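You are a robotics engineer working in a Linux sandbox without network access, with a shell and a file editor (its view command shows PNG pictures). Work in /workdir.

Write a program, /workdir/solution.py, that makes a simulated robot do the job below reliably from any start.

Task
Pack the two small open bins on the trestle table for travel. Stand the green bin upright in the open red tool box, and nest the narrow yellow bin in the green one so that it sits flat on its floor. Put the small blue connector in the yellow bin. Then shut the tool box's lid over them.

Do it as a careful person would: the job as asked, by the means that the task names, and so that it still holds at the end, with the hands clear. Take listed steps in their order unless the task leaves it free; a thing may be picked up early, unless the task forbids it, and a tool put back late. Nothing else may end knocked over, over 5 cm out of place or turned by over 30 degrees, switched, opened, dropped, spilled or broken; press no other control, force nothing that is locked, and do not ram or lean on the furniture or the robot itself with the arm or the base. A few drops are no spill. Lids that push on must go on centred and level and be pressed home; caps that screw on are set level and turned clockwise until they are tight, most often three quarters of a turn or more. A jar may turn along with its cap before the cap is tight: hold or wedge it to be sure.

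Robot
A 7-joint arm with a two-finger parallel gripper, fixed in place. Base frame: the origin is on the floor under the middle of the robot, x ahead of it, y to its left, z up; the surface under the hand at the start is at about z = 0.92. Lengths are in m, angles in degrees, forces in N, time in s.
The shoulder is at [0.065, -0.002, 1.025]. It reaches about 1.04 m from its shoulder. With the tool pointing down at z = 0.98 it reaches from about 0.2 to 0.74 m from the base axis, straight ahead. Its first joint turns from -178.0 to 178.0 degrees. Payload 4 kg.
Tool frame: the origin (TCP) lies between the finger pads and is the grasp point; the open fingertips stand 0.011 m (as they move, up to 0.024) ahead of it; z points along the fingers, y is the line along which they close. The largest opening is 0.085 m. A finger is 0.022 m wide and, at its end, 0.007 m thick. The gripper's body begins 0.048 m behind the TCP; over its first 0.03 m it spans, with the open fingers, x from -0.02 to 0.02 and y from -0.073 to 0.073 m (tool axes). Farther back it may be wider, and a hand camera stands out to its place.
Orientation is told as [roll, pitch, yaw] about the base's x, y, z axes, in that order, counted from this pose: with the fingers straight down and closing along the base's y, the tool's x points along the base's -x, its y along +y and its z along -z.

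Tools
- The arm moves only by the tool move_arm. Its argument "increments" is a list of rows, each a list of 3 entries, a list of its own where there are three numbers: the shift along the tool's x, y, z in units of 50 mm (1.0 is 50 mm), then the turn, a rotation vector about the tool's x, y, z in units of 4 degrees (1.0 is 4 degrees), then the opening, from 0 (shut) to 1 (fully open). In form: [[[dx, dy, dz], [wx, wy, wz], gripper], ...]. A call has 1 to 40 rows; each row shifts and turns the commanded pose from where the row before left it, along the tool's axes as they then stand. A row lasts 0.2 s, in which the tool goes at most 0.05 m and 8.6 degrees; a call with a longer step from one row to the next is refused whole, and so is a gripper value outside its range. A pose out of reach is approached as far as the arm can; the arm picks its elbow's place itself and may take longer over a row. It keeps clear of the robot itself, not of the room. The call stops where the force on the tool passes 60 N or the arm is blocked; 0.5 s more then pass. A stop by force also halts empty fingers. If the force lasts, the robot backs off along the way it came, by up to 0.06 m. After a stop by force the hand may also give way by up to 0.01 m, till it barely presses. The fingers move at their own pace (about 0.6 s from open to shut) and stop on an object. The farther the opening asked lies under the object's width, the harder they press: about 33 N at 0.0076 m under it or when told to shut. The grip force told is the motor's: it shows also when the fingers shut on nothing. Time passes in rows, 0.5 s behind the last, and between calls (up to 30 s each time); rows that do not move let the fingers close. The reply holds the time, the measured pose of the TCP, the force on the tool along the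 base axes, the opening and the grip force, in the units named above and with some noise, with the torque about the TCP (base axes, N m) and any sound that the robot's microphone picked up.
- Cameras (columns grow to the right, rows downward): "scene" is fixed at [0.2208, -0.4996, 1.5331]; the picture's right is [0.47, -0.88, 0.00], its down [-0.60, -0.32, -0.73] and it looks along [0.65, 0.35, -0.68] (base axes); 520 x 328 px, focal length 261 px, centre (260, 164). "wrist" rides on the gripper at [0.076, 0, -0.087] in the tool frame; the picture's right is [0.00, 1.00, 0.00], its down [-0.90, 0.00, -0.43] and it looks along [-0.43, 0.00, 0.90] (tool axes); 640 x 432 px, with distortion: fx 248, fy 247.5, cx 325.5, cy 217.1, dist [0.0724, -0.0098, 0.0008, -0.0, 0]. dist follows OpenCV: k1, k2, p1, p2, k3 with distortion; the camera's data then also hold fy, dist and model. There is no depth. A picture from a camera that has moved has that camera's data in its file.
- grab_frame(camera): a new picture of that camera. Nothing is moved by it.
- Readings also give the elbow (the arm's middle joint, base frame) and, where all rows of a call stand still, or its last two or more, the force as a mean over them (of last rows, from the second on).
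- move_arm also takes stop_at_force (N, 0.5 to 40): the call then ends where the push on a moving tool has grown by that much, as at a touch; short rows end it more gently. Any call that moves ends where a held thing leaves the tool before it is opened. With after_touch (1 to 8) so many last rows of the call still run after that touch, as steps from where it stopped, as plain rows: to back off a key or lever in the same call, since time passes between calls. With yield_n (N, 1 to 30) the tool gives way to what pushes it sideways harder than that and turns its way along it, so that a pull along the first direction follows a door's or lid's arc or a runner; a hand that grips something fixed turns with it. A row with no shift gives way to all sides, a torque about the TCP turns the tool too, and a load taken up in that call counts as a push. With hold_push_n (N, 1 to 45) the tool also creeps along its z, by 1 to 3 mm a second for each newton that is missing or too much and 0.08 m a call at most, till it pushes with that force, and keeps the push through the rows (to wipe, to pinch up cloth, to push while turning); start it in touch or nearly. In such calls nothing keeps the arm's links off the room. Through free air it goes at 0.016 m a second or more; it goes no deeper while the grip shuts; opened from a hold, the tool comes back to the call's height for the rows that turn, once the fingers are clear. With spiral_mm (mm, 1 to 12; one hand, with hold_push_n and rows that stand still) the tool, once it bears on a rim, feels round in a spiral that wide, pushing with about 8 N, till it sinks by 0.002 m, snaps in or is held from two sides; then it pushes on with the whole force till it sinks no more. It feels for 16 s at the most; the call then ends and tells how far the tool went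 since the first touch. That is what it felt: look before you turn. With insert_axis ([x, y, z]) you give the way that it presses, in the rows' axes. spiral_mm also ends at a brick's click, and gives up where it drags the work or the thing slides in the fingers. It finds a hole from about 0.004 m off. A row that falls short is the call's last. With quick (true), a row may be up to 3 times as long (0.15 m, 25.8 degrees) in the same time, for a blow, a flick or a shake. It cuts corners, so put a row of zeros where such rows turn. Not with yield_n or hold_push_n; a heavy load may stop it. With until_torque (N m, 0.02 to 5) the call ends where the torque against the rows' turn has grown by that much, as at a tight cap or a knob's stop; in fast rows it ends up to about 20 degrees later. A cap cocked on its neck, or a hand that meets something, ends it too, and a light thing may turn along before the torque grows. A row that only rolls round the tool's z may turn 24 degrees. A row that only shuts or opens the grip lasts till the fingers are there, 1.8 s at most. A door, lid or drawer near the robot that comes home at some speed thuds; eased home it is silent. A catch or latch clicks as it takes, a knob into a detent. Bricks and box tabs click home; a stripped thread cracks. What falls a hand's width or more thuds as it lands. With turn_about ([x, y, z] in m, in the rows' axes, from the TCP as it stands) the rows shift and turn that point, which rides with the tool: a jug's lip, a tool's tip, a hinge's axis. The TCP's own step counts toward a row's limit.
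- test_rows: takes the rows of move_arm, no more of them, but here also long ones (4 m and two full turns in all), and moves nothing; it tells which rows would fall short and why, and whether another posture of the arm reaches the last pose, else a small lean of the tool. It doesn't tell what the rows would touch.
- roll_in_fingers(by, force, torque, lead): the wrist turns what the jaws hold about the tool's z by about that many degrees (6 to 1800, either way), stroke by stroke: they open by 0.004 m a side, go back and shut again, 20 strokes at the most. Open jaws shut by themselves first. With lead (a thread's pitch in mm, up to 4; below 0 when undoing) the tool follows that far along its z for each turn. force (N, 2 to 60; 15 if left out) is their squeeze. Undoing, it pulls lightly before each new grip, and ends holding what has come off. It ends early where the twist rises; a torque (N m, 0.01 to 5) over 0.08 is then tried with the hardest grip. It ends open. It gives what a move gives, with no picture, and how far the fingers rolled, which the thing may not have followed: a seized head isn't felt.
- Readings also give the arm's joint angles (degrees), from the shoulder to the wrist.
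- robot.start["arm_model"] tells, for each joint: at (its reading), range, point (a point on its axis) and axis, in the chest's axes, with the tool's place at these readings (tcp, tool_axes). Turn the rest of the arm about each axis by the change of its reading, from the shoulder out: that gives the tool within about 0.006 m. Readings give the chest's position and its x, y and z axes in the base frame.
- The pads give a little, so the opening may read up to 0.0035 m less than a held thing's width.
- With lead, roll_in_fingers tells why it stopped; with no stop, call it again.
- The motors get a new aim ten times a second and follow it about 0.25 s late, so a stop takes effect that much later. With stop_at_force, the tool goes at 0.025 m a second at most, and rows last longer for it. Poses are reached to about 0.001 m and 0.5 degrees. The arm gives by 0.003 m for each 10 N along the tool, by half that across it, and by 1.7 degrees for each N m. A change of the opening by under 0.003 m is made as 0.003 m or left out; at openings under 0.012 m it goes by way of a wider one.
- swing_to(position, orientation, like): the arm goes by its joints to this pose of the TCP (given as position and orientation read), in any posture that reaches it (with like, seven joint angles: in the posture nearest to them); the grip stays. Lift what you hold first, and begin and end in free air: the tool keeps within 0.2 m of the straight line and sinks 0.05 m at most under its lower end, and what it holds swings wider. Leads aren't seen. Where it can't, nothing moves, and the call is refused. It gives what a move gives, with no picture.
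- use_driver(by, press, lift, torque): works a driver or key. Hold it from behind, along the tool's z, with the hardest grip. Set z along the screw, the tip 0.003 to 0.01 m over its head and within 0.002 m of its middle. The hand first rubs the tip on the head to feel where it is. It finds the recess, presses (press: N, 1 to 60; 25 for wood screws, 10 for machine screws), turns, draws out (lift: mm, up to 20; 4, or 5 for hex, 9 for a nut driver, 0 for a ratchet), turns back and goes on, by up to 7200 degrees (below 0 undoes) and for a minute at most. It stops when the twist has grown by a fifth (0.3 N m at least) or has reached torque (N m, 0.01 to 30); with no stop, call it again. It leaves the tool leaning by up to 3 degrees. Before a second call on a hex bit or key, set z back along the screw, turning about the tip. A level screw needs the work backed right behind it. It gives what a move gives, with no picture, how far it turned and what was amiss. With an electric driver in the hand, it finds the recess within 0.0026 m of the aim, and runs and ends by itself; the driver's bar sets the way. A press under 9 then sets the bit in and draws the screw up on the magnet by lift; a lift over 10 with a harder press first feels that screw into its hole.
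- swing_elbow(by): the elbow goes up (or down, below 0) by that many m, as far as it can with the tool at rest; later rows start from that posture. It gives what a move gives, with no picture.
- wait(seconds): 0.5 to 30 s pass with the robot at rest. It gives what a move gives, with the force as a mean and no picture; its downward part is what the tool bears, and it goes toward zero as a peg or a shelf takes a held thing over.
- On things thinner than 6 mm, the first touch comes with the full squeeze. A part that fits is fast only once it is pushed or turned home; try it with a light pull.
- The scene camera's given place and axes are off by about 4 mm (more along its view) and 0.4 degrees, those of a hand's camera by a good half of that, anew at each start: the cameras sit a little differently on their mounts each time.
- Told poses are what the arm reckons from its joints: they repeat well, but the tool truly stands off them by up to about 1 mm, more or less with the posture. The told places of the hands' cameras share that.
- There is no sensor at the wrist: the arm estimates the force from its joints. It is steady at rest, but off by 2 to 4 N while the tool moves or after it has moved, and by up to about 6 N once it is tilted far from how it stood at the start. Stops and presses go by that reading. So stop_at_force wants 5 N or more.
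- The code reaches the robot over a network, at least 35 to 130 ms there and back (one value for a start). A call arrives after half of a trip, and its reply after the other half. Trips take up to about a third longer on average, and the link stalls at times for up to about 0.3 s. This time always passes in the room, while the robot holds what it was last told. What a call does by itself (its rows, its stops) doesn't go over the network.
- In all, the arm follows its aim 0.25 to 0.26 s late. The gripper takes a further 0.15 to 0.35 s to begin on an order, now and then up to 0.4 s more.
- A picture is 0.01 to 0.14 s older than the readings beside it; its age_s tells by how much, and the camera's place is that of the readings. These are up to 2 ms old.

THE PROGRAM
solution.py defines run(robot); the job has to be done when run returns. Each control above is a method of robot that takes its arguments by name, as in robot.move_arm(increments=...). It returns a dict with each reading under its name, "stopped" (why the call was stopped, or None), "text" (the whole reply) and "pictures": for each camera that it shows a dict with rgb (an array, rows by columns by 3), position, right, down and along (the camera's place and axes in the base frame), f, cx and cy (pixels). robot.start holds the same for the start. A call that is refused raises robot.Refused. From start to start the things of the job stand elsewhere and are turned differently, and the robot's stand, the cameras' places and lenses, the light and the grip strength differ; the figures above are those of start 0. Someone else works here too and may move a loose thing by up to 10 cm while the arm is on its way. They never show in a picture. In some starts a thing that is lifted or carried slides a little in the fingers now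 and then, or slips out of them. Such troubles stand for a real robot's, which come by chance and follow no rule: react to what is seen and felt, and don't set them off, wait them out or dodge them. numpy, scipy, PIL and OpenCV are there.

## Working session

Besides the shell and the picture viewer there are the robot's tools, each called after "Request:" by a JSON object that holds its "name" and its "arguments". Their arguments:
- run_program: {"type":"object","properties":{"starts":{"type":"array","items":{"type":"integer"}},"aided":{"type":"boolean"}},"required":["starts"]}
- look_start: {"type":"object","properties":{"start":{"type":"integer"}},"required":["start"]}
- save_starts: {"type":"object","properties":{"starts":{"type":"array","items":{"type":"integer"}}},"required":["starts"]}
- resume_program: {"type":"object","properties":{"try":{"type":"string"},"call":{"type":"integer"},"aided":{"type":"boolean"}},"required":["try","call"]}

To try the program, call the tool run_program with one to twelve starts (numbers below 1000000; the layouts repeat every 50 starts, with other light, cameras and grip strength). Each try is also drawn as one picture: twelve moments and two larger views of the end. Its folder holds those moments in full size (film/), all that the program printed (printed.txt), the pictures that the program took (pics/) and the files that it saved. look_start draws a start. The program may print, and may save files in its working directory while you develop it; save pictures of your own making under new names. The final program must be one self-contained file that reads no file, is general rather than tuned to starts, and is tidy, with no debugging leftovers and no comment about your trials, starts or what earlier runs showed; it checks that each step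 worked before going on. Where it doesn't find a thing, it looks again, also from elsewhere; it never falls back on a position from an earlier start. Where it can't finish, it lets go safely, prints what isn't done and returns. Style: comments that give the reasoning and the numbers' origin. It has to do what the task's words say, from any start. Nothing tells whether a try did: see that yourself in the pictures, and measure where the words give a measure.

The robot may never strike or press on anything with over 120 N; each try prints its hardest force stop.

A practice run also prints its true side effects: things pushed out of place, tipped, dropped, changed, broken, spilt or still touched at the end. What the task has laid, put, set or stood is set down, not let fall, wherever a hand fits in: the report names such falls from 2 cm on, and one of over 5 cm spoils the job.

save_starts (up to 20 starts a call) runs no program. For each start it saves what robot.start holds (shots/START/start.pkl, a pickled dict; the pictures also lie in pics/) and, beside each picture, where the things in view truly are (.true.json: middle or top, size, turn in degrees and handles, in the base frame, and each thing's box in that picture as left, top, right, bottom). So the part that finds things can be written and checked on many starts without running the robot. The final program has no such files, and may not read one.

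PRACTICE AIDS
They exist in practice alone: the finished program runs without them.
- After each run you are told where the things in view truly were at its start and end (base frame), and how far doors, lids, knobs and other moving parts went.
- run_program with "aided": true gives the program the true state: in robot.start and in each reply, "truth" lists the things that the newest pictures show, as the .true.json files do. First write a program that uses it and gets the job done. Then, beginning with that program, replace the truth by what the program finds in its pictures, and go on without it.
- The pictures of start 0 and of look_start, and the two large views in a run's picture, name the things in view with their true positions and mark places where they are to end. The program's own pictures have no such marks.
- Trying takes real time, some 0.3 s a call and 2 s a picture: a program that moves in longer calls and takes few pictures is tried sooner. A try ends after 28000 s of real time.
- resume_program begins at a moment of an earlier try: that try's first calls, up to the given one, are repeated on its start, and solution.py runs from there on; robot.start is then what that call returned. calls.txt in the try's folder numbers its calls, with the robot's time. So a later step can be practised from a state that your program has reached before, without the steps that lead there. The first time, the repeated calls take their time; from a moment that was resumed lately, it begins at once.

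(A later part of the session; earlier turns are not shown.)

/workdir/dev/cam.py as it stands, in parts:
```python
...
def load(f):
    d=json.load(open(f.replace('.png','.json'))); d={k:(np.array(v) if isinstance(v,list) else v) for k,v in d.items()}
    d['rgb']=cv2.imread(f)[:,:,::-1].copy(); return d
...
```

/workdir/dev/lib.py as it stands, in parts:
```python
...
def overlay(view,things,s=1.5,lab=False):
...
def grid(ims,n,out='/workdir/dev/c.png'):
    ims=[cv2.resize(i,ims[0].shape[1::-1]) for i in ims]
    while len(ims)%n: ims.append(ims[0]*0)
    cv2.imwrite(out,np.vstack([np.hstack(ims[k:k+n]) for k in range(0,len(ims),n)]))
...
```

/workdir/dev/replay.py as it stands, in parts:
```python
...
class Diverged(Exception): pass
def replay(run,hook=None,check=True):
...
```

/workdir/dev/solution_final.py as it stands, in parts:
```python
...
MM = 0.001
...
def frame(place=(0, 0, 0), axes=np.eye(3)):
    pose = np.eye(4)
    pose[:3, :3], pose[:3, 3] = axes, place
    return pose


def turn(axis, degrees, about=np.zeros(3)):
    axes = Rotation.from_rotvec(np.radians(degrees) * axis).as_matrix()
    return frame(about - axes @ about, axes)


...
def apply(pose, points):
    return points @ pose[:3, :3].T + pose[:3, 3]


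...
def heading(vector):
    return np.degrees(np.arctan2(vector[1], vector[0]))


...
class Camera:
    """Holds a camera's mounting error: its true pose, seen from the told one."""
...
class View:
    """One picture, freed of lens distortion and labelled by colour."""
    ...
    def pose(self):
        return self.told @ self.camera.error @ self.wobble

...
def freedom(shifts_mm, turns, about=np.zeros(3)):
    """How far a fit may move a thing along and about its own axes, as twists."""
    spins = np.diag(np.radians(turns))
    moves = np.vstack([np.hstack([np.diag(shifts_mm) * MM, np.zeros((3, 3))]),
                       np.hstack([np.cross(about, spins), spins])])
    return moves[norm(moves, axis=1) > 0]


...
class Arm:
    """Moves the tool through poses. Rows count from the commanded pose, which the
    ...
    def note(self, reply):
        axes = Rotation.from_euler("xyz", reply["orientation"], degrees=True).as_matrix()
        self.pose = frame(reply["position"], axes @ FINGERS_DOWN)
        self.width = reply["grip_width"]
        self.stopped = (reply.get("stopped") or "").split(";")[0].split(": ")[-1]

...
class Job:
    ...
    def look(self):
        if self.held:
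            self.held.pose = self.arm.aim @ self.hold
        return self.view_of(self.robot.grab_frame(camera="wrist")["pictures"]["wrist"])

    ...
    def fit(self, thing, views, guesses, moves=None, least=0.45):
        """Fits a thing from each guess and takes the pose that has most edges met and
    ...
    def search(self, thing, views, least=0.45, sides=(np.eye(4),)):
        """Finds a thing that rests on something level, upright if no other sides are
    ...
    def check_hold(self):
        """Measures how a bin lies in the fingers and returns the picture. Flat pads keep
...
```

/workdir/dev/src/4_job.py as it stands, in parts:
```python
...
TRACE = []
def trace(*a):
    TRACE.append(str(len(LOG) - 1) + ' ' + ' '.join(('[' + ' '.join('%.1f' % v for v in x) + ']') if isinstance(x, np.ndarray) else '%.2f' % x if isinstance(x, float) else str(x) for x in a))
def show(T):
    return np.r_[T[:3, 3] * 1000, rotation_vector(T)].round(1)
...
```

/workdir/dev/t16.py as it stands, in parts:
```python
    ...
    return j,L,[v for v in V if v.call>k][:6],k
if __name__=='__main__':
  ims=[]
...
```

```bash
cd /workdir && cp dev/solution_final.py solution.py; grep -n "yellow\|steer\|green\|hold\|SETB" runs/026_start36/trace.txt | sed -n 14,80p | cut -c1-150; echo; grep "yellow\|steer\|green\|SETB" runs/026_start35/trace.txt | sed -n 22,80p | cut -c1-150
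```

```text
18:21 fit green  0.85 138 [-1.7 1.2 -1.5 0.0 0.2 0.1] err [0.7 1.4 -0.1] yaw -0.5 tilt 0.2/1
19:21 hold [1.7 -71.8 75.9 -0.1 -179.8 -0.0] 4.10
20:23 fit green  0.76 122 [5.2 -0.9 0.7 0.0 -1.0 0.5] err [0.2 0.9 0.8] yaw 0.6 tilt 1.0/1
21:23 hold [-3.5 -72.7 75.3 0.9 179.2 -0.0] 4.10
23:25 fit green  0.85 140 [-2.3 -0.6 -0.4 0.0 0.5 -0.5] err [1.0 -0.5 -0.2] yaw -0.5 tilt 0.5/1
24:25 hold [-1.2 -73.3 75.6 0.1 179.7 -0.0] 4.10
26:25 steer [-2.3 -2.4 -0.4 -0.0 0.5 -0.5]
28:27 fit green  0.85 139 [-1.3 0.0 -1.5 0.0 0.5 0.0] err [0.5 -0.4 -0.4] yaw -0.0 tilt 0.5/1
29:27 hold [0.1 -73.3 77.2 -0.1 -179.7 0.0] 4.10
31:27 steer [-1.2 1.3 -1.5 -0.0 0.5 1.0]
33:35 fit green  0.70 539 [1.1 0.9 3.2 0.7 -0.3 -0.0] err [-0.1 -0.4 1.1] yaw 0.0 tilt 0.6/0
34:35 fit green  0.70 539 [-0.1 -0.6 0.1 -0.0 -0.0 -0.0] err [0.5 -0.5 0.3] yaw 0.0 tilt 0.0/0
36:37 fit yellow 0.97 168 [0.3 -0.3 0.1 0.0 0.0 0.0] err [0.8 0.1 0.8] yaw 0.2 tilt 0.0/0
37:39 fit yellow 0.92 204 [-0.0 0.2 0.5 0.0 0.0 -0.1] err [0.9 0.3 1.3] yaw 0.0 tilt 0.0/0
39:43 fit yellow 0.96 142 [-1.0 0.7 -0.2 0.0 0.0 0.0] err [0.2 0.3 1.2] yaw 0.1 tilt 0.0/0
40:43 hold [-1.0 32.3 49.5 -180.0 0.0 -0.0] 4.10
41:45 fit yellow 0.92 143 [0.1 -2.2 1.0 -0.0 -0.3 -0.4] err [1.5 0.0 1.9] yaw -0.4 tilt 4.7/5
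42:45 hold [-0.9 34.5 48.5 180.0 0.7 -0.4] 4.10
44:47 fit yellow 0.94 146 [0.5 -0.0 -1.1 0.0 0.2 0.3] err [1.6 0.5 1.6] yaw 0.3 tilt 5.2/5
45:47 hold [-0.3 34.5 49.6 180.0 0.2 -0.1] 4.10
46:47 fit green  0.62 101 [0.4 -0.4 0.0 0.0 0.0 -0.2] err [0.9 -0.1 0.3] yaw -0.2 tilt 0.0/0
47:47 steer [0.2 0.4 -1.1 -0.0 0.2 0.5]
49:49 fit yellow 0.94 146 [-0.7 -0.2 0.8 0.0 0.1 -0.1] err [1.1 0.4 1.7] yaw -0.3 tilt 5.1/5
50:49 hold [-1.0 34.6 48.8 -180.0 -0.3 -0.1] 4.10
51:49 fit green  0.73 133 [0.2 0.1 0.0 0.0 0.0 0.1] err [0.8 0.1 0.3] yaw -0.1 tilt 0.0/0
52:49 steer [-1.0 -0.3 0.7 0.0 0.1 -0.2]
54:51 fit yellow 0.82 127 [-0.3 -0.4 -0.2 0.0 -0.1 -0.3] err [1.1 -0.2 1.9] yaw -0.4 tilt 4.9/5
55:51 hold [-1.3 35.0 49.0 180.0 0.7 -0.0] 4.10
56:51 fit green  0.84 176 [0.9 -0.4 0.2 0.0 0.0 0.0] err [1.2 1.0 0.5] yaw -0.1 tilt 0.0/0
57:51 steer [-1.2 -0.0 -0.5 0.0 -0.1 -0.3]
59:55 fit yellow 0.78 118 [-0.3 0.1 -0.1 -0.0 0.2 0.2] err [1.1 -0.4 1.9] yaw 0.2 tilt 0.2/0
60:55 hold [-1.7 34.9 49.1 -180.0 -0.4 -0.3] 4.10
61:55 fit green  0.86 169 [-0.1 0.1 0.2 -0.0 -0.0 -0.0] err [1.1 0.9 0.7] yaw -0.1 tilt 0.0/0
62:55 steer [-0.3 0.0 -0.3 -0.0 0.2 0.3]
64:63 fit yellow 0.92 490 [0.9 0.4 -0.6 -0.6 -0.4 0.1] err [1.4 -0.8 1.1] yaw 0.3 tilt 0.7/0
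65:63 fit yellow 0.93 561 [0.6 0.3 0.2 -0.0 0.0 -0.1] err [1.1 -0.2 0.4] yaw 0.2 tilt 0.0/0
66:63 SETBACK the blue connector is not in sight
78:73 fit yellow 0.95 276 [-0.1 -0.0 0.0 0.0 -0.0 0.0] err [1.1 -0.3 0.4] yaw 0.2 tilt 0.0/0
79:73 fit yellow 0.75 222 [0.6 10.4 -0.0 -0.0 0.0 -3.8] err [1.6 0.0 0.5] yaw 0.4 tilt 0.0/0
80:73 fit green  0.68 326 [-1.2 0.3 -0.1 0.0 0.0 0.1] err [0.7 -0.2 0.6] yaw 0.0 tilt 0.0/0
81:73 fit green  0.35 154 [-0.9 4.6 -0.0 -0.0 -0.0 -0.4] err [47.4 -0.0 0.6] yaw 1.0 tilt 0.0/0
87:83 fit yellow 0.96 291 [0.1 0.6 0.1 0.0 -0.0 0.2] err [0.5 -0.1 0.6] yaw 0.4 tilt 0.0/0

20 fit green  0.62 107 [2.4 -1.9 -2.4 -0.0 -0.3 0.2] err [0.5 -0.6 -3.4] yaw 0.1 tilt 0.3/0
20 fit green  0.43 98 [0.3 -1.3 -11.2 0.0 1.4 -1.3] err [-0.2 -2.5 -21.7] yaw 0.2 tilt 0.1/0
22 fit green  0.63 107 [-0.0 0.2 0.0 0.0 0.2 -0.3] err [1.3 -0.8 -4.0] yaw -0.4 tilt 0.2/0
22 fit green  0.63 107 [-0.0 0.2 3.0 0.0 0.2 -0.3] err [1.4 -0.8 -4.0] yaw -0.4 tilt 0.2/0
22 fit green  0.62 107 [-0.0 0.2 6.0 0.0 0.2 -0.3] err [1.3 -0.8 -4.0] yaw -0.4 tilt 0.2/0
22 fit green  0.44 100 [0.4 0.9 -6.1 -0.0 -1.5 -0.4] err [0.7 -1.5 -19.2] yaw -0.5 tilt 1.5/0
22 fit green  0.43 97 [-0.7 0.9 -4.6 -0.0 -0.7 -0.4] err [0.7 -2.1 -20.6] yaw -0.4 tilt 0.7/0
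22 fit green  0.43 100 [0.7 0.9 -0.6 0.0 -1.8 -0.4] err [0.7 -1.4 -19.6] yaw -0.5 tilt 1.8/0
22 fit green  0.42 93 [-1.7 0.9 -0.1 -0.0 -0.0 -0.4] err [0.6 -2.6 -22.1] yaw -0.4 tilt 0.0/0
22 fit green  0.43 100 [0.9 0.9 5.1 0.0 -2.0 -0.4] err [0.7 -1.3 -20.0] yaw -0.5 tilt 2.0/0
22 fit green  0.42 92 [-3.5 1.0 3.7 0.0 1.2 -0.4] err [0.6 -3.5 -24.3] yaw -0.4 tilt 1.2/0
22 fit green  0.43 93 [-7.2 1.0 3.3 0.0 3.8 -0.3] err [0.6 -5.4 -27.8] yaw -0.4 tilt 3.8/0
22 fit green  0.63 107 [-0.0 0.2 0.0 0.0 0.2 -0.3] err [1.3 -0.8 -4.0] yaw -0.4 tilt 0.2/0
22 fit green  0.43 98 [2.2 0.3 -8.3 -0.0 -1.0 -0.3] err [0.7 -1.9 -20.3] yaw -0.4 tilt 1.0/0
22 steer [-0.1 -1.3 0.0 0.0 0.2 -0.4]
24 fit green  0.63 109 [0.5 0.4 0.5 0.0 0.0 0.1] err [0.7 -0.4 -3.5] yaw 0.1 tilt 0.0/0
24 fit green  0.63 109 [0.5 0.4 3.5 0.0 0.0 0.1] err [0.7 -0.4 -3.5] yaw 0.1 tilt 0.0/0
24 fit green  0.42 98 [7.3 0.9 -1.9 0.0 -6.7 -0.0] err [0.2 1.8 -12.1] yaw -0.0 tilt 6.7/0
24 fit green  0.43 101 [3.3 1.0 -3.3 0.0 -3.5 0.0] err [0.1 0.0 -16.3] yaw -0.0 tilt 3.5/0
24 fit green  0.43 101 [4.1 1.0 -1.3 0.0 -4.3 -0.0] err [0.1 0.2 -17.4] yaw -0.0 tilt 4.3/0
24 fit green  0.43 101 [4.0 1.0 1.7 0.0 -4.3 -0.0] err [0.1 0.2 -17.4] yaw -0.0 tilt 4.3/0
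24 fit green  0.42 96 [0.3 1.1 0.8 0.0 -1.3 0.1] err [0.0 -1.5 -21.2] yaw 0.0 tilt 1.3/0
24 fit green  0.43 97 [-0.1 1.1 2.7 0.0 -1.1 0.1] err [-0.0 -1.7 -22.3] yaw 0.0 tilt 1.1/0
24 fit green  0.42 93 [-2.1 1.1 4.1 0.0 0.3 0.1] err [-0.0 -2.7 -23.9] yaw 0.0 tilt 0.3/0
24 fit green  0.42 98 [-2.6 1.1 6.5 0.0 0.7 0.1] err [-0.0 -2.9 -24.5] yaw 0.1 tilt 0.7/0
24 fit green  0.63 109 [0.5 0.4 0.5 0.0 0.0 0.1] err [0.7 -0.4 -3.5] yaw 0.1 tilt 0.0/0
24 fit green  0.43 101 [5.1 0.2 -5.3 -0.0 -4.3 0.0] err [0.1 0.3 -17.4] yaw -0.0 tilt 4.3/0
24 steer [0.5 0.9 0.5 -0.0 0.0 0.9]
32 fit green  0.69 626 [-1.3 1.2 3.4 1.2 -0.1 -0.1] err [0.2 -0.7 0.1] yaw 0.4 tilt 1.2/0
32 fit green  0.66 501 [-0.0 -1.2 -0.0 0.0 0.0 0.0] err [1.4 -0.7 0.0] yaw 0.5 tilt 0.0/0
34 fit yellow 0.97 279 [-0.2 -0.1 -0.0 0.0 0.0 -0.2] err [0.7 0.7 0.6] yaw -0.4 tilt 0.0/0
36 fit yellow 0.99 385 [-0.2 0.3 0.3 0.0 0.0 0.1] err [1.0 0.9 0.9] yaw -0.3 tilt 0.0/0
40 fit yellow 0.96 146 [-0.3 0.2 -0.5 0.0 -0.1 -0.1] err [1.2 1.2 0.5] yaw -0.4 tilt 0.1/0
42 fit yellow 0.92 137 [-0.7 -1.4 -2.7 -0.0 -0.1 -0.4] err [0.6 -0.1 1.0] yaw 0.0 tilt 4.9/5
44 fit yellow 0.96 143 [0.4 0.1 -0.6 -0.0 0.1 0.2] err [0.3 0.2 0.9] yaw -0.4 tilt 5.1/5
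44 fit green  0.65 104 [0.7 0.3 0.0 -0.0 -0.0 -0.0] err [1.1 -0.0 0.0] yaw 0.5 tilt 0.0/0
44 steer [-0.3 -0.1 -0.6 -0.0 0.1 0.2]
46 fit yellow 0.96 145 [-0.8 -0.3 -0.2 -0.0 0.1 0.2] err [0.5 0.4 1.5] yaw -0.4 tilt 5.1/5
46 fit green  0.75 150 [-0.1 -0.1 0.0 -0.0 0.0 0.0] err [1.2 -0.1 0.0] yaw 0.5 tilt 0.0/0
46 steer [-0.7 -0.2 -0.2 0.0 0.1 0.1]
48 fit yellow 0.85 126 [-0.6 -0.2 0.8 -0.0 -0.1 0.1] err [0.4 -0.4 1.6] yaw -0.4 tilt 4.9/5
48 fit green  0.93 193 [0.8 0.3 0.0 0.0 0.0 -0.1] err [0.9 0.7 0.1] yaw 0.4 tilt 0.0/0
48 steer [-1.4 -0.5 0.7 -0.0 -0.1 0.2]
52 fit yellow 0.85 128 [0.6 0.4 -1.2 0.0 -0.4 -0.0] err [0.5 -0.9 1.3] yaw 0.4 tilt 0.4/0
52 fit green  0.89 175 [-0.0 0.1 0.1 0.0 0.0 0.0] err [0.8 0.7 0.1] yaw 0.4 tilt 0.0/0
52 steer [0.7 0.3 -1.3 -0.0 -0.4 -0.0]
60 fit yellow 0.94 465 [1.3 -0.3 -0.7 -0.5 0.1 0.2] err [1.4 -0.3 0.1] yaw 0.4 tilt 0.7/0
60 fit yellow 0.93 569 [0.0 0.3 0.1 -0.0 0.0 -0.1] err [1.1 -0.3 -0.3] yaw 0.4 tilt 0.0/0
71 SETBACK the held thing left the tool
81 fit yellow 0.92 345 [0.8 -1.2 0.0 0.0 -0.0 0.0] err [2.3 0.5 -0.2] yaw 0.4 tilt 0.0/0
81 fit yellow 0.79 296 [-1.4 12.9 -0.0 -0.0 0.0 -1.2] err [4.2 1.2 0.2] yaw 0.7 tilt 0.0/0
81 fit green  0.71 380 [-0.5 -1.5 -0.1 0.0 0.0 0.1] err [2.3 0.2 -0.0] yaw 0.6 tilt 0.0/0
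81 fit green  0.32 152 [-0.1 2.8 -0.0 -0.0 -0.0 -0.5] err [57.0 0.6 -0.6] yaw 1.5 tilt 0.0/0
90 SETBACK the held thing left the tool
100 fit yellow 0.92 363 [0.7 0.3 0.0 0.0 -0.0 0.1] err [2.0 1.2 -0.2] yaw 0.5 tilt 0.0/0
100 fit yellow 0.45 170 [-1.8 10.7 -0.1 0.0 -0.0 0.5] err [7.5 1.6 -0.2] yaw 1.9 tilt 0.0/0
100 fit green  0.70 385 [0.4 0.3 -0.1 -0.0 -0.0 -0.0] err [2.0 0.6 -0.1] yaw 0.6 tilt 0.0/0
100 fit green  0.27 130 [1.8 1.3 -0.1 0.0 0.0 0.2] err [56.9 1.9 0.0] yaw 2.3 tilt 0.0/0
110 fit yellow 0.70 228 [-1.2 1.3 0.0 0.0 -0.0 0.1] err [0.6 0.1 -0.2] yaw 0.5 tilt 0.0/0
```

```bash
cd /workdir/dev && cat lib.py | head -60; cat > repro.py <<'E'
from lib import *
import json
from PIL import Image
def shots(d):
    calls=[l.split() for l in open(d+'/calls.txt') if 'grab_frame' in l]
    P=sorted(glob.glob(d+'/pics/*_wrist.png'))[1:]
    out={}
    for c,p in zip(calls,P):
        s=json.load(open(p[:-3]+'json')); s['rgb']=np.array(Image.open(p).convert('RGB')); out[int(c[0])]=s
    return out
A=shots('/workdir/runs/024_start36')
ims=[]
pal=np.array([[0,0,0],[200,200,200],[255,0,0],[255,255,0],[0,255,0],[0,0,255],[90,0,90]],np.uint8)
for c in (41,43):
    v=View(A[c],Camera()); ims+= [v.rgb.clip(0,255).astype(np.uint8),pal[v.label]]
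    sm=cv2.GaussianBlur(v.rgb,(0,0),0.8); grey=sm[(sm.min(2)>0.75*sm.max(2))&(sm.min(2)>120)]
    print(c,np.median(grey[grey.sum(1)>=np.median(grey.sum(1))],axis=0),sm[90,400],sm[200,400])
Image.fromarray(np.vstack([np.hstack(ims[:2]),np.hstack(ims[2:])])).save('v.png')
E
python repro.py
```

```text
import copy,time,pickle,json,sys,os,glob
os.environ.setdefault('OMP_NUM_THREADS','1'); os.environ.setdefault('OPENBLAS_NUM_THREADS','1')
exec(''.join(open(f).read() for f in sorted(glob.glob('/workdir/dev/src/*.py'))))
np.set_printoptions(suppress=True,precision=2,linewidth=170)
def truths(r):
    th={}
    for t in r.get('truth') or []:
        n=t['name']
        if n=='parts bin': n='green' if sorted(t['size'])[1]>0.1 else 'yellow'
        th[{'battery connector':'plug','red tool box':'box','red tool box lid':'lid','red tool box inside':'inside'}.get(n,n)]=t
    return th
def overlay(view,things,s=1.5,lab=False):
    im=(255*(np.clip(view.rgb,0,255)/255)**.65)[:,:,::-1].astype(np.uint8)
    if lab: im=np.array([(0,0,0),(200,200,200),(0,0,255),(0,220,255),(0,160,0),(255,0,0),(120,60,120)],np.uint8)[view.label]
    im=cv2.resize(im,None,fx=s,fy=s,interpolation=cv2.INTER_CUBIC)
    things=[t for t in things if t.pose is not None]
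    for t in things:
        p,f,n,_,c=find_edges(view,t,[o for o in things if o is not t],3)
        b=copy.copy(view); b.rgb=np.random.RandomState(0).rand(*view.rgb.shape).astype(np.float32)*1e5; b.label=np.full_like(view.label,t.colour)
        for u,v in view.pixels(apply(inv(view.pose)@t.pose,find_edges(b,t,[o for o in things if o is not t],8)[0])): cv2.circle(im,(int((u+.5)*s),int((v+.5)*s)),1,(255,60,0),-1)
        uv=view.pixels(apply(inv(view.pose)@t.pose,p))
        for (u,v),m in zip(uv,np.abs(((uv-f)*n).sum(1))): cv2.circle(im,(int((u+.5)*s),int((v+.5)*s)),1,(255,255,0) if m<1 else (255,0,255),-1)
    return im
def grid(ims,n,out='/workdir/dev/c.png'):
    ims=[cv2.resize(i,ims[0].shape[1::-1]) for i in ims]
    while len(ims)%n: ims.append(ims[0]*0)
    cv2.imwrite(out,np.vstack([np.hstack(ims[k:k+n]) for k in range(0,len(ims),n)]))
def logviews(run):
    L=pickle.load(open(f'/workdir/runs/{run}/log.pkl','rb'))
    class R: start=L[0][2]
    arm=Arm(R); cam=Camera(); out=[]
    for i,(n,k,r) in enumerate(L):
        if 'position' in r: arm.note(r)
        if 'wrist' in r.get('pictures',{}):
            v=View(r['pictures']['wrist'],cam); v.hide_body(hand(round(arm.width*1000)).edges[:-3],arm.pose); v.truth=truths(r); v.call=i; v.tool=arm.pose; v.width=arm.width; out.append(v)
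    return L,out,cam
41 [254.08 253.88 253.66] [254.69 208.68  57.78] [245.17 179.85  76.7 ]
43 [254.43 254.43 254.39] [254.83 245.19  96.58] [243.55 174.07  57.65]
```

View /workdir/dev/v.png

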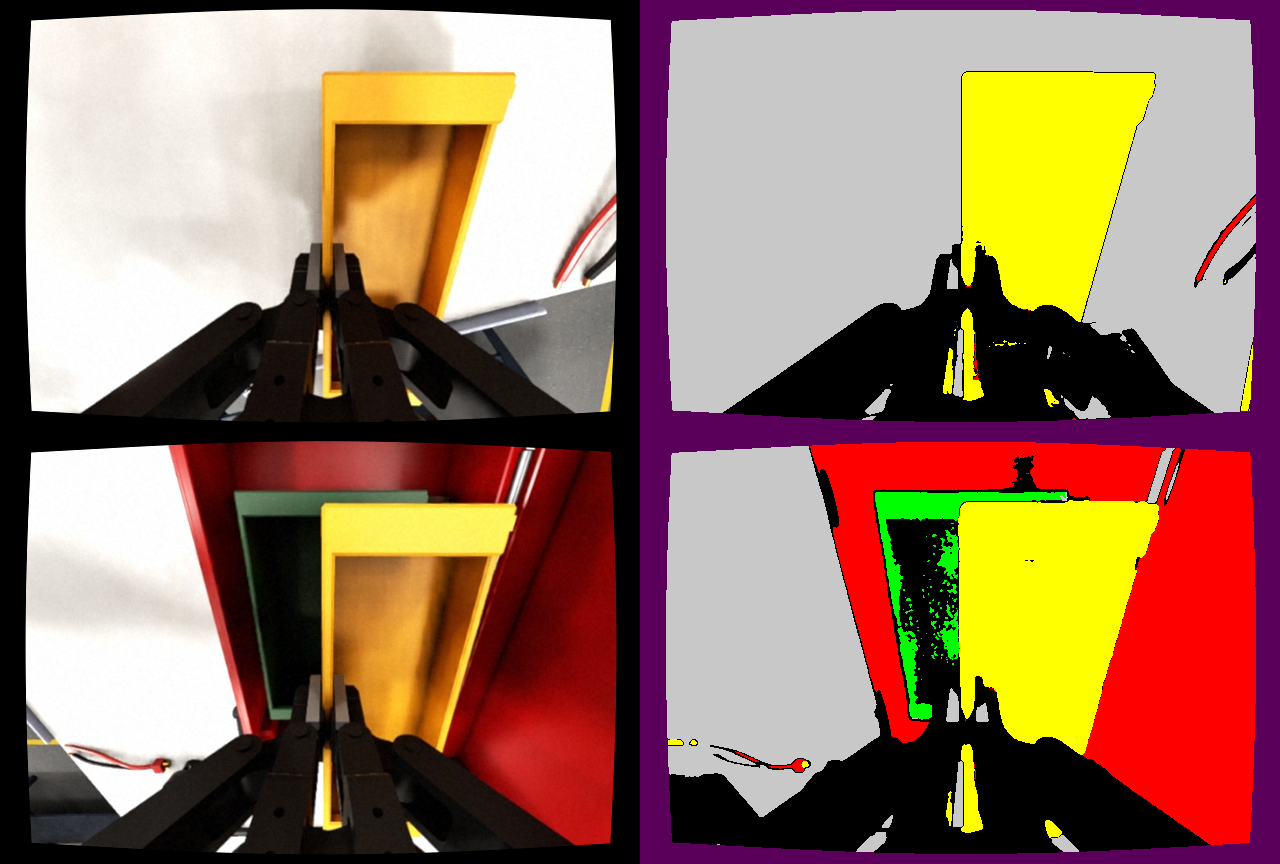

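```bash
cd /workdir/dev && sed -n 38,56p ../runs/024_start36/calls.txt | tr '\n' ';'; cat > repro.py <<'E'
from lib import *
import lib,json
from PIL import Image
def shots(d):
    calls=[l.split() for l in open(d+'/calls.txt') if 'grab_frame' in l]
    P=sorted(glob.glob(d+'/pics/*_wrist.png'))[1:]
    out={}
    for c,p in zip(calls,P):
        s=json.load(open(p[:-3]+'json')); s['rgb']=np.array(Image.open(p).convert('RGB')); out[int(c[0])]=s
    return out
CAM=frame((0.076,0,-0.087),Rotation.from_matrix(np.array([[0,1,0],[-.903,0,-.43],[-.43,0,.903]]).T).as_matrix())
def setup(ref,call):
    """job state from a logged run of the same start, up to a call"""
    from replay import replay,Diverged
    S={}
    def hook(i,j,v):
        if i==call: S['j']=j; S['cam']=inv(j.arm.pose)@v.told; raise Diverged('ok')
    replay(ref,hook); return S['j'],S['cam']
if __name__=='__main__':
    j,cam=setup('026_start36',45)
    A=shots('/workdir/runs/024_start36'); ims=[]
    for c in [c for c in A if 41<=c<=50]:
        told=View(A[c],j.camera).told; j.arm.aim=j.arm.pose=told@inv(cam)
        class R:
            def grab_frame(s,camera): return {'pictures':{'wrist':A[c]}}
        j.robot=R(); lib.TRACE.clear()
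        try: v=j.check_hold()
        except Setback as e: print(e); v=j.look()
        print(c,'\n'.join(t[:80] for t in lib.TRACE)); ims.append(overlay(v,[j.yellow],1.3))
    grid(ims,2)
E
python repro.py
```

```text
38 76.2 s move_arm;39 77.6 s move_arm;40 78.6 s move_arm;41 78.7 s grab_frame;42 85.0 s move_arm;43 85.0 s grab_frame;44 86.8 s move_arm;45 94.5 s move_arm;46 101.5 s move_arm;47 102.9 s move_arm;48 104.9 s move_arm;49 106.7 s move_arm;50 108.3 s move_arm;51 108.3 s grab_frame;52 109.5 s move_arm;53 109.6 s grab_frame;54 111.5 s move_arm;55 113.3 s move_arm;56 113.4 s grab_frame;END Diverged('ok')
41 45 fit yellow 0.94 149 [2.0 0.2 -0.5 -0.0 0.1 0.2] err [-345.5 -129.2 -122.5] ya
45 hold [1.1 34.2 49.0 -180.0 -0.3 0.2] 4.10
43 45 fit yellow 0.94 151 [0.4 0.0 0.2 0.0 -0.3 0.1] err [3.5 -0.5 -0.1] yaw 0.1 ti
45 hold [1.5 34.2 48.8 180.0 0.2 -0.7] 4.10
```

```bash
cd /workdir/dev && cat > repro2.py <<'E'
from repro import *
j,cam=setup('026_start36',45)
A=shots('/workdir/runs/024_start36'); c=43
told=View(A[c],j.camera).told; j.arm.aim=j.arm.pose=told@inv(cam)
class R:
    def grab_frame(s,camera): return {'pictures':{'wrist':A[c]}}
j.robot=R(); j.check_hold(); good=j.hold
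for dy in (-5,-4,-3,-2,2,3,4,5):
  for rx in (-1.4,0,1.4):
    j.hold=frame(dy*MM*Y)@turn(X,rx)@good; lib.TRACE.clear()
    try: j.check_hold(); r='ok %d fits, off %s'%(len(lib.TRACE)-1,show(inv(good)@j.hold))
    except Setback as e: r='FAIL'
    print(dy,rx,lib.TRACE[0][:22],r)
print()
j,cam=setup('026_start35',44)
A=shots('/workdir/runs/024_start35')
print(sorted(A))
for c in (66,68,70,72,74):
    told=View(A[c],j.camera).told; j.arm.aim=j.arm.pose=told@inv(cam); j.robot=R(); lib.TRACE.clear()
    v=j.check_hold()
    seen=j.fit(j.green,[v],[j.green.pose],freedom((3,3,0.1),(0,0,1)),least=0.35)
    print(c,seen,[t[:62] for t in lib.TRACE if 'fit' in t][-2:],show(inv(j.green.pose)@j.yellow.pose),show(j.arm.pose)[:3])
E
python repro2.py; sed -n 64,76p ../runs/024_start35/calls.txt | tr '\n' ';'
```

```text
END Diverged('ok')
-5 -1.4 45 fit yellow 0.58 83  ok 11 fits, off [-0.8  3.6  6.1 -1.4  0.3 -0.1]
-5 0 45 fit yellow 0.50 75  FAIL
-5 1.4 45 fit yellow 0.46 68  FAIL
-4 -1.4 45 fit yellow 0.62 94  ok 11 fits, off [-0.9  2.   3.6 -1.4  0.8 -0.4]
-4 0 45 fit yellow 0.40 58  FAIL
-4 1.4 45 fit yellow 0.49 75  ok 10 fits, off [  3.6   2.  -35.1   1.4  -0.8  -0.2]
-3 -1.4 45 fit yellow 0.90 141 ok 1 fits, off [-0.2 -0.9 -1.1 -1.4  0.2 -0.3]
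-3 0 45 fit yellow 0.93 148 ok 1 fits, off [-0.3  0.2  0.4  0.   0.3 -0.2]
-3 1.4 45 fit yellow 0.87 237 ok 1 fits, off [ 0.3  1.3 -4.9  1.4  0.2  0. ]
-2 -1.4 45 fit yellow 0.93 146 ok 1 fits, off [ 0.  -1.1 -1.4 -1.4  0.  -0.1]
-2 0 45 fit yellow 0.95 150 ok 1 fits, off [-0.1  0.1  0.2  0.   0.1 -0.1]
-2 1.4 45 fit yellow 0.92 244 ok 1 fits, off [-0.4  1.2  1.7  1.4  0.4  0. ]
2 -1.4 45 fit yellow 0.95 151 ok 1 fits, off [ 0.5 -1.5 -2.  -1.4 -0.5  0.2]
2 0 45 fit yellow 0.95 152 ok 1 fits, off [ 0.2 -0.1 -0.2 -0.  -0.2  0.1]
2 1.4 45 fit yellow 0.92 249 ok 1 fits, off [-0.3  1.1  1.5  1.4  0.3  0.1]
3 -1.4 45 fit yellow 0.93 148 ok 1 fits, off [ 0.6 -1.7 -2.2 -1.4 -0.6  0.3]
3 0 45 fit yellow 0.94 151 ok 1 fits, off [ 0.2 -0.2 -0.3  0.  -0.2  0.1]
3 1.4 45 fit yellow 0.91 247 ok 1 fits, off [-0.3  1.1  1.4  1.4  0.2  0.1]
4 -1.4 45 fit yellow 0.60 145 ok 10 fits, off [ 1.2 -6.  -9.1 -1.4 -0.6  0.1]
4 0 45 fit yellow 0.64 157 ok 11 fits, off [ 0.9 -5.9 -9.4  0.  -0.3 -0.2]
4 1.4 45 fit yellow 0.90 245 ok 1 fits, off [-0.2  1.1  1.4  1.4  0.2  0.1]
5 -1.4 45 fit yellow 0.49 119 ok 10 fits, off [ 1.3 -6.1 -9.3 -1.4 -0.7  0.1]
5 0 45 fit yellow 0.61 149 ok 11 fits, off [ 2.2 -6.  -9.1  0.  -1.8 -0.1]
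5 1.4 45 fit yellow 0.62 154 ok 10 fits, off [ 0.4  1.1 -5.2  1.4  0.1  0.1]

END Diverged('ok')
[3, 5, 7, 9, 11, 13, 17, 19, 21, 23, 29, 31, 33, 35, 37, 39, 41, 45, 50, 52, 54, 56, 58, 60, 64, 66, 68, 70, 72, 74, 81, 83, 85, 87, 89, 91, 95, 97, 99, 101, 103, 107, 113, 115, 118, 120, 124, 129, 131, 133, 135, 137, 139, 143, 145, 153, 155, 157, 165]
66 True ['44 fit yellow 0.92 134 [-0.4 0.5 4.9 -0.0 -0.0 0.4] err [0.9 3', '44 fit green  0.54 84 [-0.7 0.4 0.0 -0.0 0.0 -0.6] err [0.7 -0'] [  3.7 -13.3 132.1  -0.5   5.1  -0.1] [ 664.3    9.6 1106.8]
68 True ['44 fit yellow 0.96 140 [-0.0 -0.0 0.0 -0.0 0.0 0.0] err [0.3 0', '44 fit green  0.65 103 [-0.2 -0.0 0.0 0.0 -0.0 -0.0] err [0.7 '] [  1.5 -12.6  98.1  -0.2   4.6   0.4] [ 663.8    6.7 1072.9]
70 True ['44 fit yellow 0.96 140 [-0.0 0.0 0.0 0.0 0.0 0.0] err [-0.8 -0', '44 fit green  0.66 104 [-0.7 0.1 -0.0 0.0 -0.0 -0.0] err [0.6 '] [  1.3 -11.6  98.5  -0.4   5.1  -0.1] [ 662.6    6.4 1073.1]
72 True ['44 fit yellow 0.96 140 [0.0 0.0 0.0 -0.0 -0.0 -0.0] err [0.1 -', '44 fit green  0.70 114 [0.8 -0.0 -0.0 -0.0 0.0 0.0] err [0.7 -'] [ -1.4 -12.5  97.3  -0.3   5.1  -0.1] [ 663.5    4.5 1072. ]
74 True ['44 fit yellow 0.96 140 [0.0 -0.0 -0.0 -0.0 -0.0 0.0] err [-0.1', '44 fit green  0.69 109 [0.2 -0.1 0.0 0.0 0.0 -0.1] err [0.7 -0'] [  1.2 -12.1  97.2  -0.1   4.6  -0. ] [ 663.4    6.9 1072.1]
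64 117.0 s grab_frame;65 121.6 s move_arm;66 121.6 s grab_frame;67 123.8 s move_arm;68 123.8 s grab_frame;69 124.8 s move_arm;70 124.8 s grab_frame;71 125.8 s move_arm;72 125.9 s grab_frame;73 127.0 s move_arm;74 127.1 s grab_frame;75 128.3 s move_arm;76 130.8 s move_arm;
```

```bash
cd /workdir/dev && cat > stray.py <<'E'
from lib import *
import re
D=[];first=[];its=[]
for d in sorted(glob.glob('/workdir/runs/02[126]_start*')):
    if not os.path.exists(d+'/log.pkl'): continue
    L=pickle.load(open(d+'/log.pkl','rb'))
    class R: start=L[0][2]
    arm=Arm(R); ref=None; has=False
    for n,k,r in L:
        if n=='grab_frame': has|='position' in r
        elif 'position' in r: arm.note(r)
        if 'wrist' in r.get('pictures',{}):
            s=r['pictures']['wrist']; told=frame(s['position'],Rotation.from_matrix(np.array([s['right'],s['down'],s['along']]).T).as_matrix())
            rel=inv(arm.pose)@told
            if ref is None: ref=rel
            D.append(np.abs(show(rel@inv(ref))))
    T=[t for t in open(d+'/trace.txt').read().split('\n')]
    for a,b in zip(T,T[1:]):
        if ' hold ' in b and ' fit ' in a:
            first.append([float(x) for x in re.search(r'\[(.*?)\]',a).group(1).split()])
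print(has); D=np.array(D); print('pose vs camera',np.percentile(D,[50,95,99,100],axis=0))
F=np.abs(first); print(len(F),'hold corrections',np.percentile(F,[50,90,99,100],axis=0))
E
python stray.py
```

```text
False
pose vs camera [[1.2  0.9  0.2  0.1  0.1  0.  ]
 [2.2  2.4  0.7  0.2  0.2  0.1 ]
 [2.4  2.96 0.9  0.3  0.2  0.1 ]
 [2.6  3.5  1.2  0.3  0.3  0.2 ]]
223 hold corrections [[ 0.5   0.4   0.7   0.    0.1   0.1 ]
 [ 1.7   1.2   2.48  0.    0.5   0.38]
 [ 7.85  2.46 11.11  0.    6.03  0.6 ]
 [10.1   3.5  20.1   0.    9.    1.3 ]]
```

```bash
cd /workdir/dev && cat > stray2.py <<'E'
from lib import *
d=sys.argv[1]
L=pickle.load(open(d+'/log.pkl','rb'))
class R: start=L[0][2]
arm=Arm(R)
print(L[3][2].keys(), L[3][2].get('text','')[:300])
for i,(n,k,r) in enumerate(L[:62]):
    if 'position' in r: arm.note(r)
    if 'wrist' in r.get('pictures',{}):
        s=r['pictures']['wrist']; told=frame(s['position'],Rotation.from_matrix(np.array([s['right'],s['down'],s['along']]).T).as_matrix())
        print(i,show(inv(arm.pose)@told),'spin %.0f'%heading(arm.pose[:3,0]),'base',((told[:3,3]-apply(arm.pose,np.array([.076,0,-.087])))*1000).round(1))
E
python stray2.py ../runs/026_start36;python stray2.py ../runs/026_start35
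```

```text
dict_keys(['stopped', 'text', 'taken', 'truth', 'pictures']) taken
0 [ 74.6   0.7 -86.7 -19.9 -20.   88.4] spin -180 base [ 1.4  0.7 -0.3]
3 [ 74.7   0.1 -86.6 -20.  -19.9  88.4] spin -154 base [ 1.1  0.7 -0.4]
5 [ 75.   -1.1 -86.6 -20.  -20.   88.4] spin -84 base [ 1.   1.1 -0.4]
7 [ 76.5  -0.7 -86.7 -20.  -20.1  88.4] spin -14 base [ 0.7  0.6 -0.3]
9 [ 76.6   0.9 -86.7 -20.  -20.1  88.4] spin 76 base [ 1.1  0.4 -0.3]
11 [ 76.2   1.1 -86.5 -20.  -20.   88.4] spin 86 base [ 1.1  0.1 -0.5]
13 [ 76.2   0.9 -87.2 -20.  -20.   88.4] spin 86 base [0.9 0.1 0.2]
15 [ 76.2   1.3 -86.5 -20.  -20.1  88.4] spin 86 base [ 1.3  0.1 -0.5]
17 [ 76.2   1.1 -86.8 -19.9 -20.   88.4] spin 87 base [ 1.1  0.1 -0.2]
21 [ 76.5   1.  -86.6 -20.  -20.   88.5] spin 87 base [ 1.   0.4 -0.4]
23 [ 75.1  -1.  -86.8 -20.  -20.   88.5] spin -90 base [ 1.   0.9 -0.2]
25 [ 75.1  -0.8 -86.3 -20.  -20.   88.4] spin -90 base [ 0.9  0.9 -0.7]
27 [ 75.1  -1.  -86.8 -20.1 -20.   88.4] spin -90 base [ 1.   0.9 -0.2]
33 [ 75.1  -1.1 -86.7 -20.  -19.9  88.5] spin -91 base [ 1.1  0.8 -0.3]
35 [ 75.5  -1.4 -86.8 -20.  -20.   88.5] spin -91 base [ 1.4  0.4 -0.2]
37 [ 76.2  -1.2 -87.1 -20.1 -20.   88.4] spin -21 base [0.7 1.1 0.1]
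39 [ 76.5  -0.8 -86.9 -19.9 -20.   88.4] spin -21 base [ 0.8  0.6 -0.1]
43 [ 76.5  -0.9 -86.5 -20.  -20.   88.4] spin -21 base [ 0.8  0.7 -0.5]
45 [ 76.6   1.1 -86.5 -19.9 -20.   88.4] spin 89 base [ 1.1  0.5 -0.5]
47 [ 75.8   1.1 -86.6 -19.9 -20.   88.6] spin 90 base [ 1.1 -0.2 -0.4]
49 [ 76.3   1.  -87.2 -19.9 -20.1  88.4] spin 89 base [1.  0.2 0.1]
51 [ 76.6   1.2 -87.1 -20.  -20.   88.4] spin 89 base [1.2 0.6 0.1]
55 [ 76.5   0.9 -86.8 -20.  -20.1  88.5] spin 89 base [ 0.9  0.5 -0.2]
61 [ 76.4   1.2 -86.6 -20.  -20.1  88.4] spin 89 base [ 1.2  0.3 -0.4]
dict_keys(['stopped', 'text', 'taken', 'truth', 'pictures']) taken
0 [ 74.7   0.1 -86.6 -20.1 -20.1  88.3] spin -180 base [ 1.3  0.1 -0.4]
3 [ 74.7  -0.5 -86.6 -20.  -20.1  88.2] spin -145 base [ 1.3  0.4 -0.4]
5 [ 76.3  -0.8 -87.  -19.9 -20.1  88.3] spin -75 base [ 0.9 -0.1  0. ]
7 [ 76.4  -0.  -86.9 -19.9 -19.9  88.4] spin -5 base [ 0.4  0.  -0.1]
9 [ 76.1   1.1 -87.3 -20.  -19.9  88.3] spin 85 base [ 1.1 -0.   0.3]
11 [ 76.1   0.4 -86.6 -20.  -19.9  88.3] spin 63 base [ 0.4 -0.1 -0.4]
13 [ 76.3   0.8 -86.8 -20.  -19.9  88.3] spin 63 base [ 0.9 -0.2 -0.2]
17 [ 76.1   0.7 -87.  -20.  -19.9  88.3] spin 64 base [ 0.7 -0.3  0. ]
20 [ 75.3  -0.9 -86.8 -20.  -20.   88.3] spin -90 base [ 0.9  0.7 -0.2]
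22 [ 75.4  -1.  -87.1 -20.  -20.1  88.3] spin -90 base [1.  0.6 0.1]
24 [ 75.7  -0.5 -87.  -19.9 -20.1  88.3] spin -90 base [0.5 0.3 0. ]
30 [ 75.7  -0.9 -86.6 -20.  -20.1  88.3] spin -90 base [ 0.9  0.3 -0.4]
32 [ 75.2  -0.7 -86.7 -19.9 -20.   88.3] spin -91 base [ 0.7  0.7 -0.3]
34 [ 75.7  -1.  -86.8 -20.  -20.   88.3] spin -80 base [ 1.   0.5 -0.2]
36 [ 75.6  -0.7 -87.  -19.9 -20.   88.3] spin -80 base [ 0.6  0.5 -0. ]
40 [ 76.   -0.7 -86.6 -19.9 -20.1  88.3] spin -80 base [ 0.7  0.2 -0.4]
42 [ 75.8   0.8 -86.3 -20.  -20.   88.4] spin 89 base [ 0.8 -0.2 -0.7]
44 [ 75.9   0.6 -86.6 -20.1 -19.9  88.3] spin 90 base [ 0.6 -0.1 -0.4]
46 [ 75.8   1.1 -86.9 -20.1 -19.9  88.4] spin 90 base [ 1.1 -0.2 -0.1]
48 [ 75.9   0.7 -86.9 -20.1 -20.   88.3] spin 90 base [ 0.7 -0.1 -0.1]
52 [ 76.1   0.9 -86.9 -20.1 -19.9  88.3] spin 89 base [ 0.9  0.1 -0.1]
58 [ 75.9   0.9 -86.8 -20.1 -19.9  88.3] spin 89 base [ 0.9 -0.1 -0.2]
60 [ 75.7   0.8 -86.6 -20.  -19.9  88.3] spin 89 base [ 0.7 -0.3 -0.4]
```

```bash
cd /workdir/dev && cat > margins.py <<'E'
import glob,os,re,sys,collections,numpy as np
R=collections.defaultdict(dict); IT=collections.Counter()
for d in sorted(sum((glob.glob(f'/workdir/runs/{a}_start*') for a in sys.argv[1:]),[])):
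    if not os.path.exists(d+'/trace.txt'): continue
    T=[t.split() for t in open(d+'/trace.txt').read().split('\n') if t]
    for i,t in enumerate(T):
        if t[1]=='hold':
            k=i-1; s=[]
            while T[k][1]=='fit' and T[k][0]==t[0]: s.append(float(T[k][3])); who=T[k][2]; k-=1
            R[who].setdefault(d.split('/')[-1],[]).append(max(s))
for who,v in R.items():
    m=sorted((min(x),k) for k,x in v.items()); print(who,len(m),'lowest',m[:7])
E
python margins.py 013 014 015 016 017 018 019 020 021 022 026
```

```text
green 53 lowest [(0.56, '017_start58'), (0.57, '021_start64'), (0.59, '017_start61'), (0.62, '021_start70'), (0.62, '026_start35'), (0.63, '014_start24'), (0.64, '020_start61')]
yellow 45 lowest [(0.59, '015_start23'), (0.65, '016_start55'), (0.67, '020_start61'), (0.68, '021_start69'), (0.72, '014_start18'), (0.72, '022_start76'), (0.73, '016_start56')]
```

```bash
cd /workdir/dev && for r in 017_start58 021_start64 017_start61 021_start70 015_start23 021_start69; do echo == $r; grep -B1 " hold " ../runs/$r/trace.txt | grep fit | awk '$4<0.72' | cut -c1-130 | head -6; done
```

```text
== 017_start58
27 fit green  0.56 119 [-5.1 -0.1 3.7 0.0 3.8 -0.5] err [0.2 1.7 -6.9] yaw -0.4 tilt 2.3/1
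29 fit green  0.57 121 [-5.2 0.1 4.2 -0.0 3.9 -0.6] err [-0.4 2.4 -6.3] yaw -0.4 tilt 0.1/3
31 fit green  0.59 116 [-6.8 -0.3 7.7 0.0 5.7 -0.5] err [0.4 2.2 -1.9] yaw 0.0 tilt 1.7/1
== 021_start64
19 fit green  0.57 122 [-8.2 2.3 -5.5 -0.0 6.1 0.2] err [0.4 -4.1 4.3] yaw 0.4 tilt 6.1/1
== 017_start61
20 fit green  0.65 127 [-0.0 0.4 5.0 -0.0 -0.7 -0.2] err [0.9 0.2 -3.9] yaw 0.4 tilt 0.7/1
22 fit green  0.59 116 [-0.5 -0.0 1.0 -0.0 0.0 0.0] err [0.2 0.1 -4.0] yaw -0.1 tilt 0.0/1
24 fit green  0.59 114 [-0.0 -1.2 0.3 -0.0 0.1 -0.0] err [0.0 0.6 -3.7] yaw -0.1 tilt 0.1/1
== 021_start70
19 fit green  0.66 130 [2.7 0.9 5.8 0.0 -0.3 0.2] err [-0.3 -0.8 -5.2] yaw 0.4 tilt 0.3/1
21 fit green  0.62 122 [0.1 0.3 1.0 -0.0 -0.4 -0.1] err [-0.7 -0.7 -5.1] yaw -0.0 tilt 0.4/1
== 015_start23
54 fit yellow 0.70 99 [0.4 -0.8 -0.6 0.0 -0.4 0.3] err [0.0 3.6 2.2] yaw -0.1 tilt 4.6/5
56 fit yellow 0.59 91 [3.4 0.1 0.7 0.0 0.2 0.0] err [0.4 6.9 1.9] yaw -0.3 tilt 5.2/5
== 021_start69
48 fit yellow 0.68 101 [4.4 -0.3 -0.8 0.0 -3.9 0.4] err [-1.5 2.1 7.0] yaw -0.6 tilt 1.5/5
```

```bash
cd /workdir/dev && cat > gl.py <<'E'
from replay import *
ims=[]
for run,call in (('026_start35',17),('021_start70',19),('021_start64',19),('026_start36',21)):
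    def hook(i,j,v):
        if i==call:
            ims.append(overlay(v,[j.green],1.3)); print(run,[t[:120] for t in lib.TRACE if t.startswith(f'{call} fit')][:3]); raise Diverged('done')
    replay(run,hook)
grid(ims,2)
E
grep -m3 -B1 " hold " ../runs/026_start35/trace.txt | cut -c1-120; python gl.py
```

```text
17 fit green  0.94 150 [-0.5 0.5 -2.1 -0.0 0.1 0.2] err [0.2 1.3 -0.8] yaw -0.1 tilt 0.1/1
17 hold [0.5 -72.5 76.5 -0.4 -179.9 0.0] 4.10
--
20 fit green  0.43 98 [0.3 -1.3 -11.2 0.0 1.4 -1.3] err [-0.2 -2.5 -21.7] yaw 0.2 tilt 0.1/0
20 hold [-1.9 -74.4 78.9 0.7 179.8 -0.0] 4.10
--
22 fit green  0.43 98 [2.2 0.3 -8.3 -0.0 -1.0 -0.3] err [0.7 -1.9 -20.3] yaw -0.4 tilt 1.0/0
22 hold [-1.9 -74.2 78.9 -0.1 -180.0 0.0] 4.10
026_start35 ['17 fit green  0.94 150 [-0.5 0.5 -2.1 -0.0 0.1 0.2] err [0.2 1.3 -0.8] yaw -0.1 tilt 0.1/1']
END Diverged('done')
021_start70 ['19 fit green  0.47 92 [5.3 1.0 -4.0 0.0 -4.9 0.4] err [-0.4 2.4 3.8] yaw 0.4 tilt 4.9/1', '19 fit green  0.92 178 [-0.6 1.0 -6.2 -0.0 -0.3 0.4] err [-0.4 -0.3 -1.2] yaw 0.4 tilt 0.3/1', '19 fit green  0.92 178 [-0.6 1.0 -3.2 0.0 -0.3 0.4] err [-0.4 -0.3 -1.3] yaw 0.4 tilt 0.3/1']
END Diverged('done')
021_start64 ['19 fit green  0.57 122 [-8.2 2.3 -5.5 -0.0 6.1 0.2] err [0.4 -4.1 4.3] yaw 0.4 tilt 6.1/1', '19 fit green  0.81 166 [-0.8 2.2 -7.7 0.0 0.3 0.3] err [0.4 -0.8 -0.7] yaw 0.5 tilt 0.3/1', '19 fit green  0.82 167 [-0.8 2.2 -4.7 0.0 0.3 0.3] err [0.4 -0.8 -0.7] yaw 0.5 tilt 0.3/1']
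END Diverged('done')
026_start36 ['21 fit green  0.85 138 [-1.7 1.2 -1.5 0.0 0.2 0.1] err [0.7 1.4 -0.1] yaw -0.5 tilt 0.2/1']
END Diverged('done')
```

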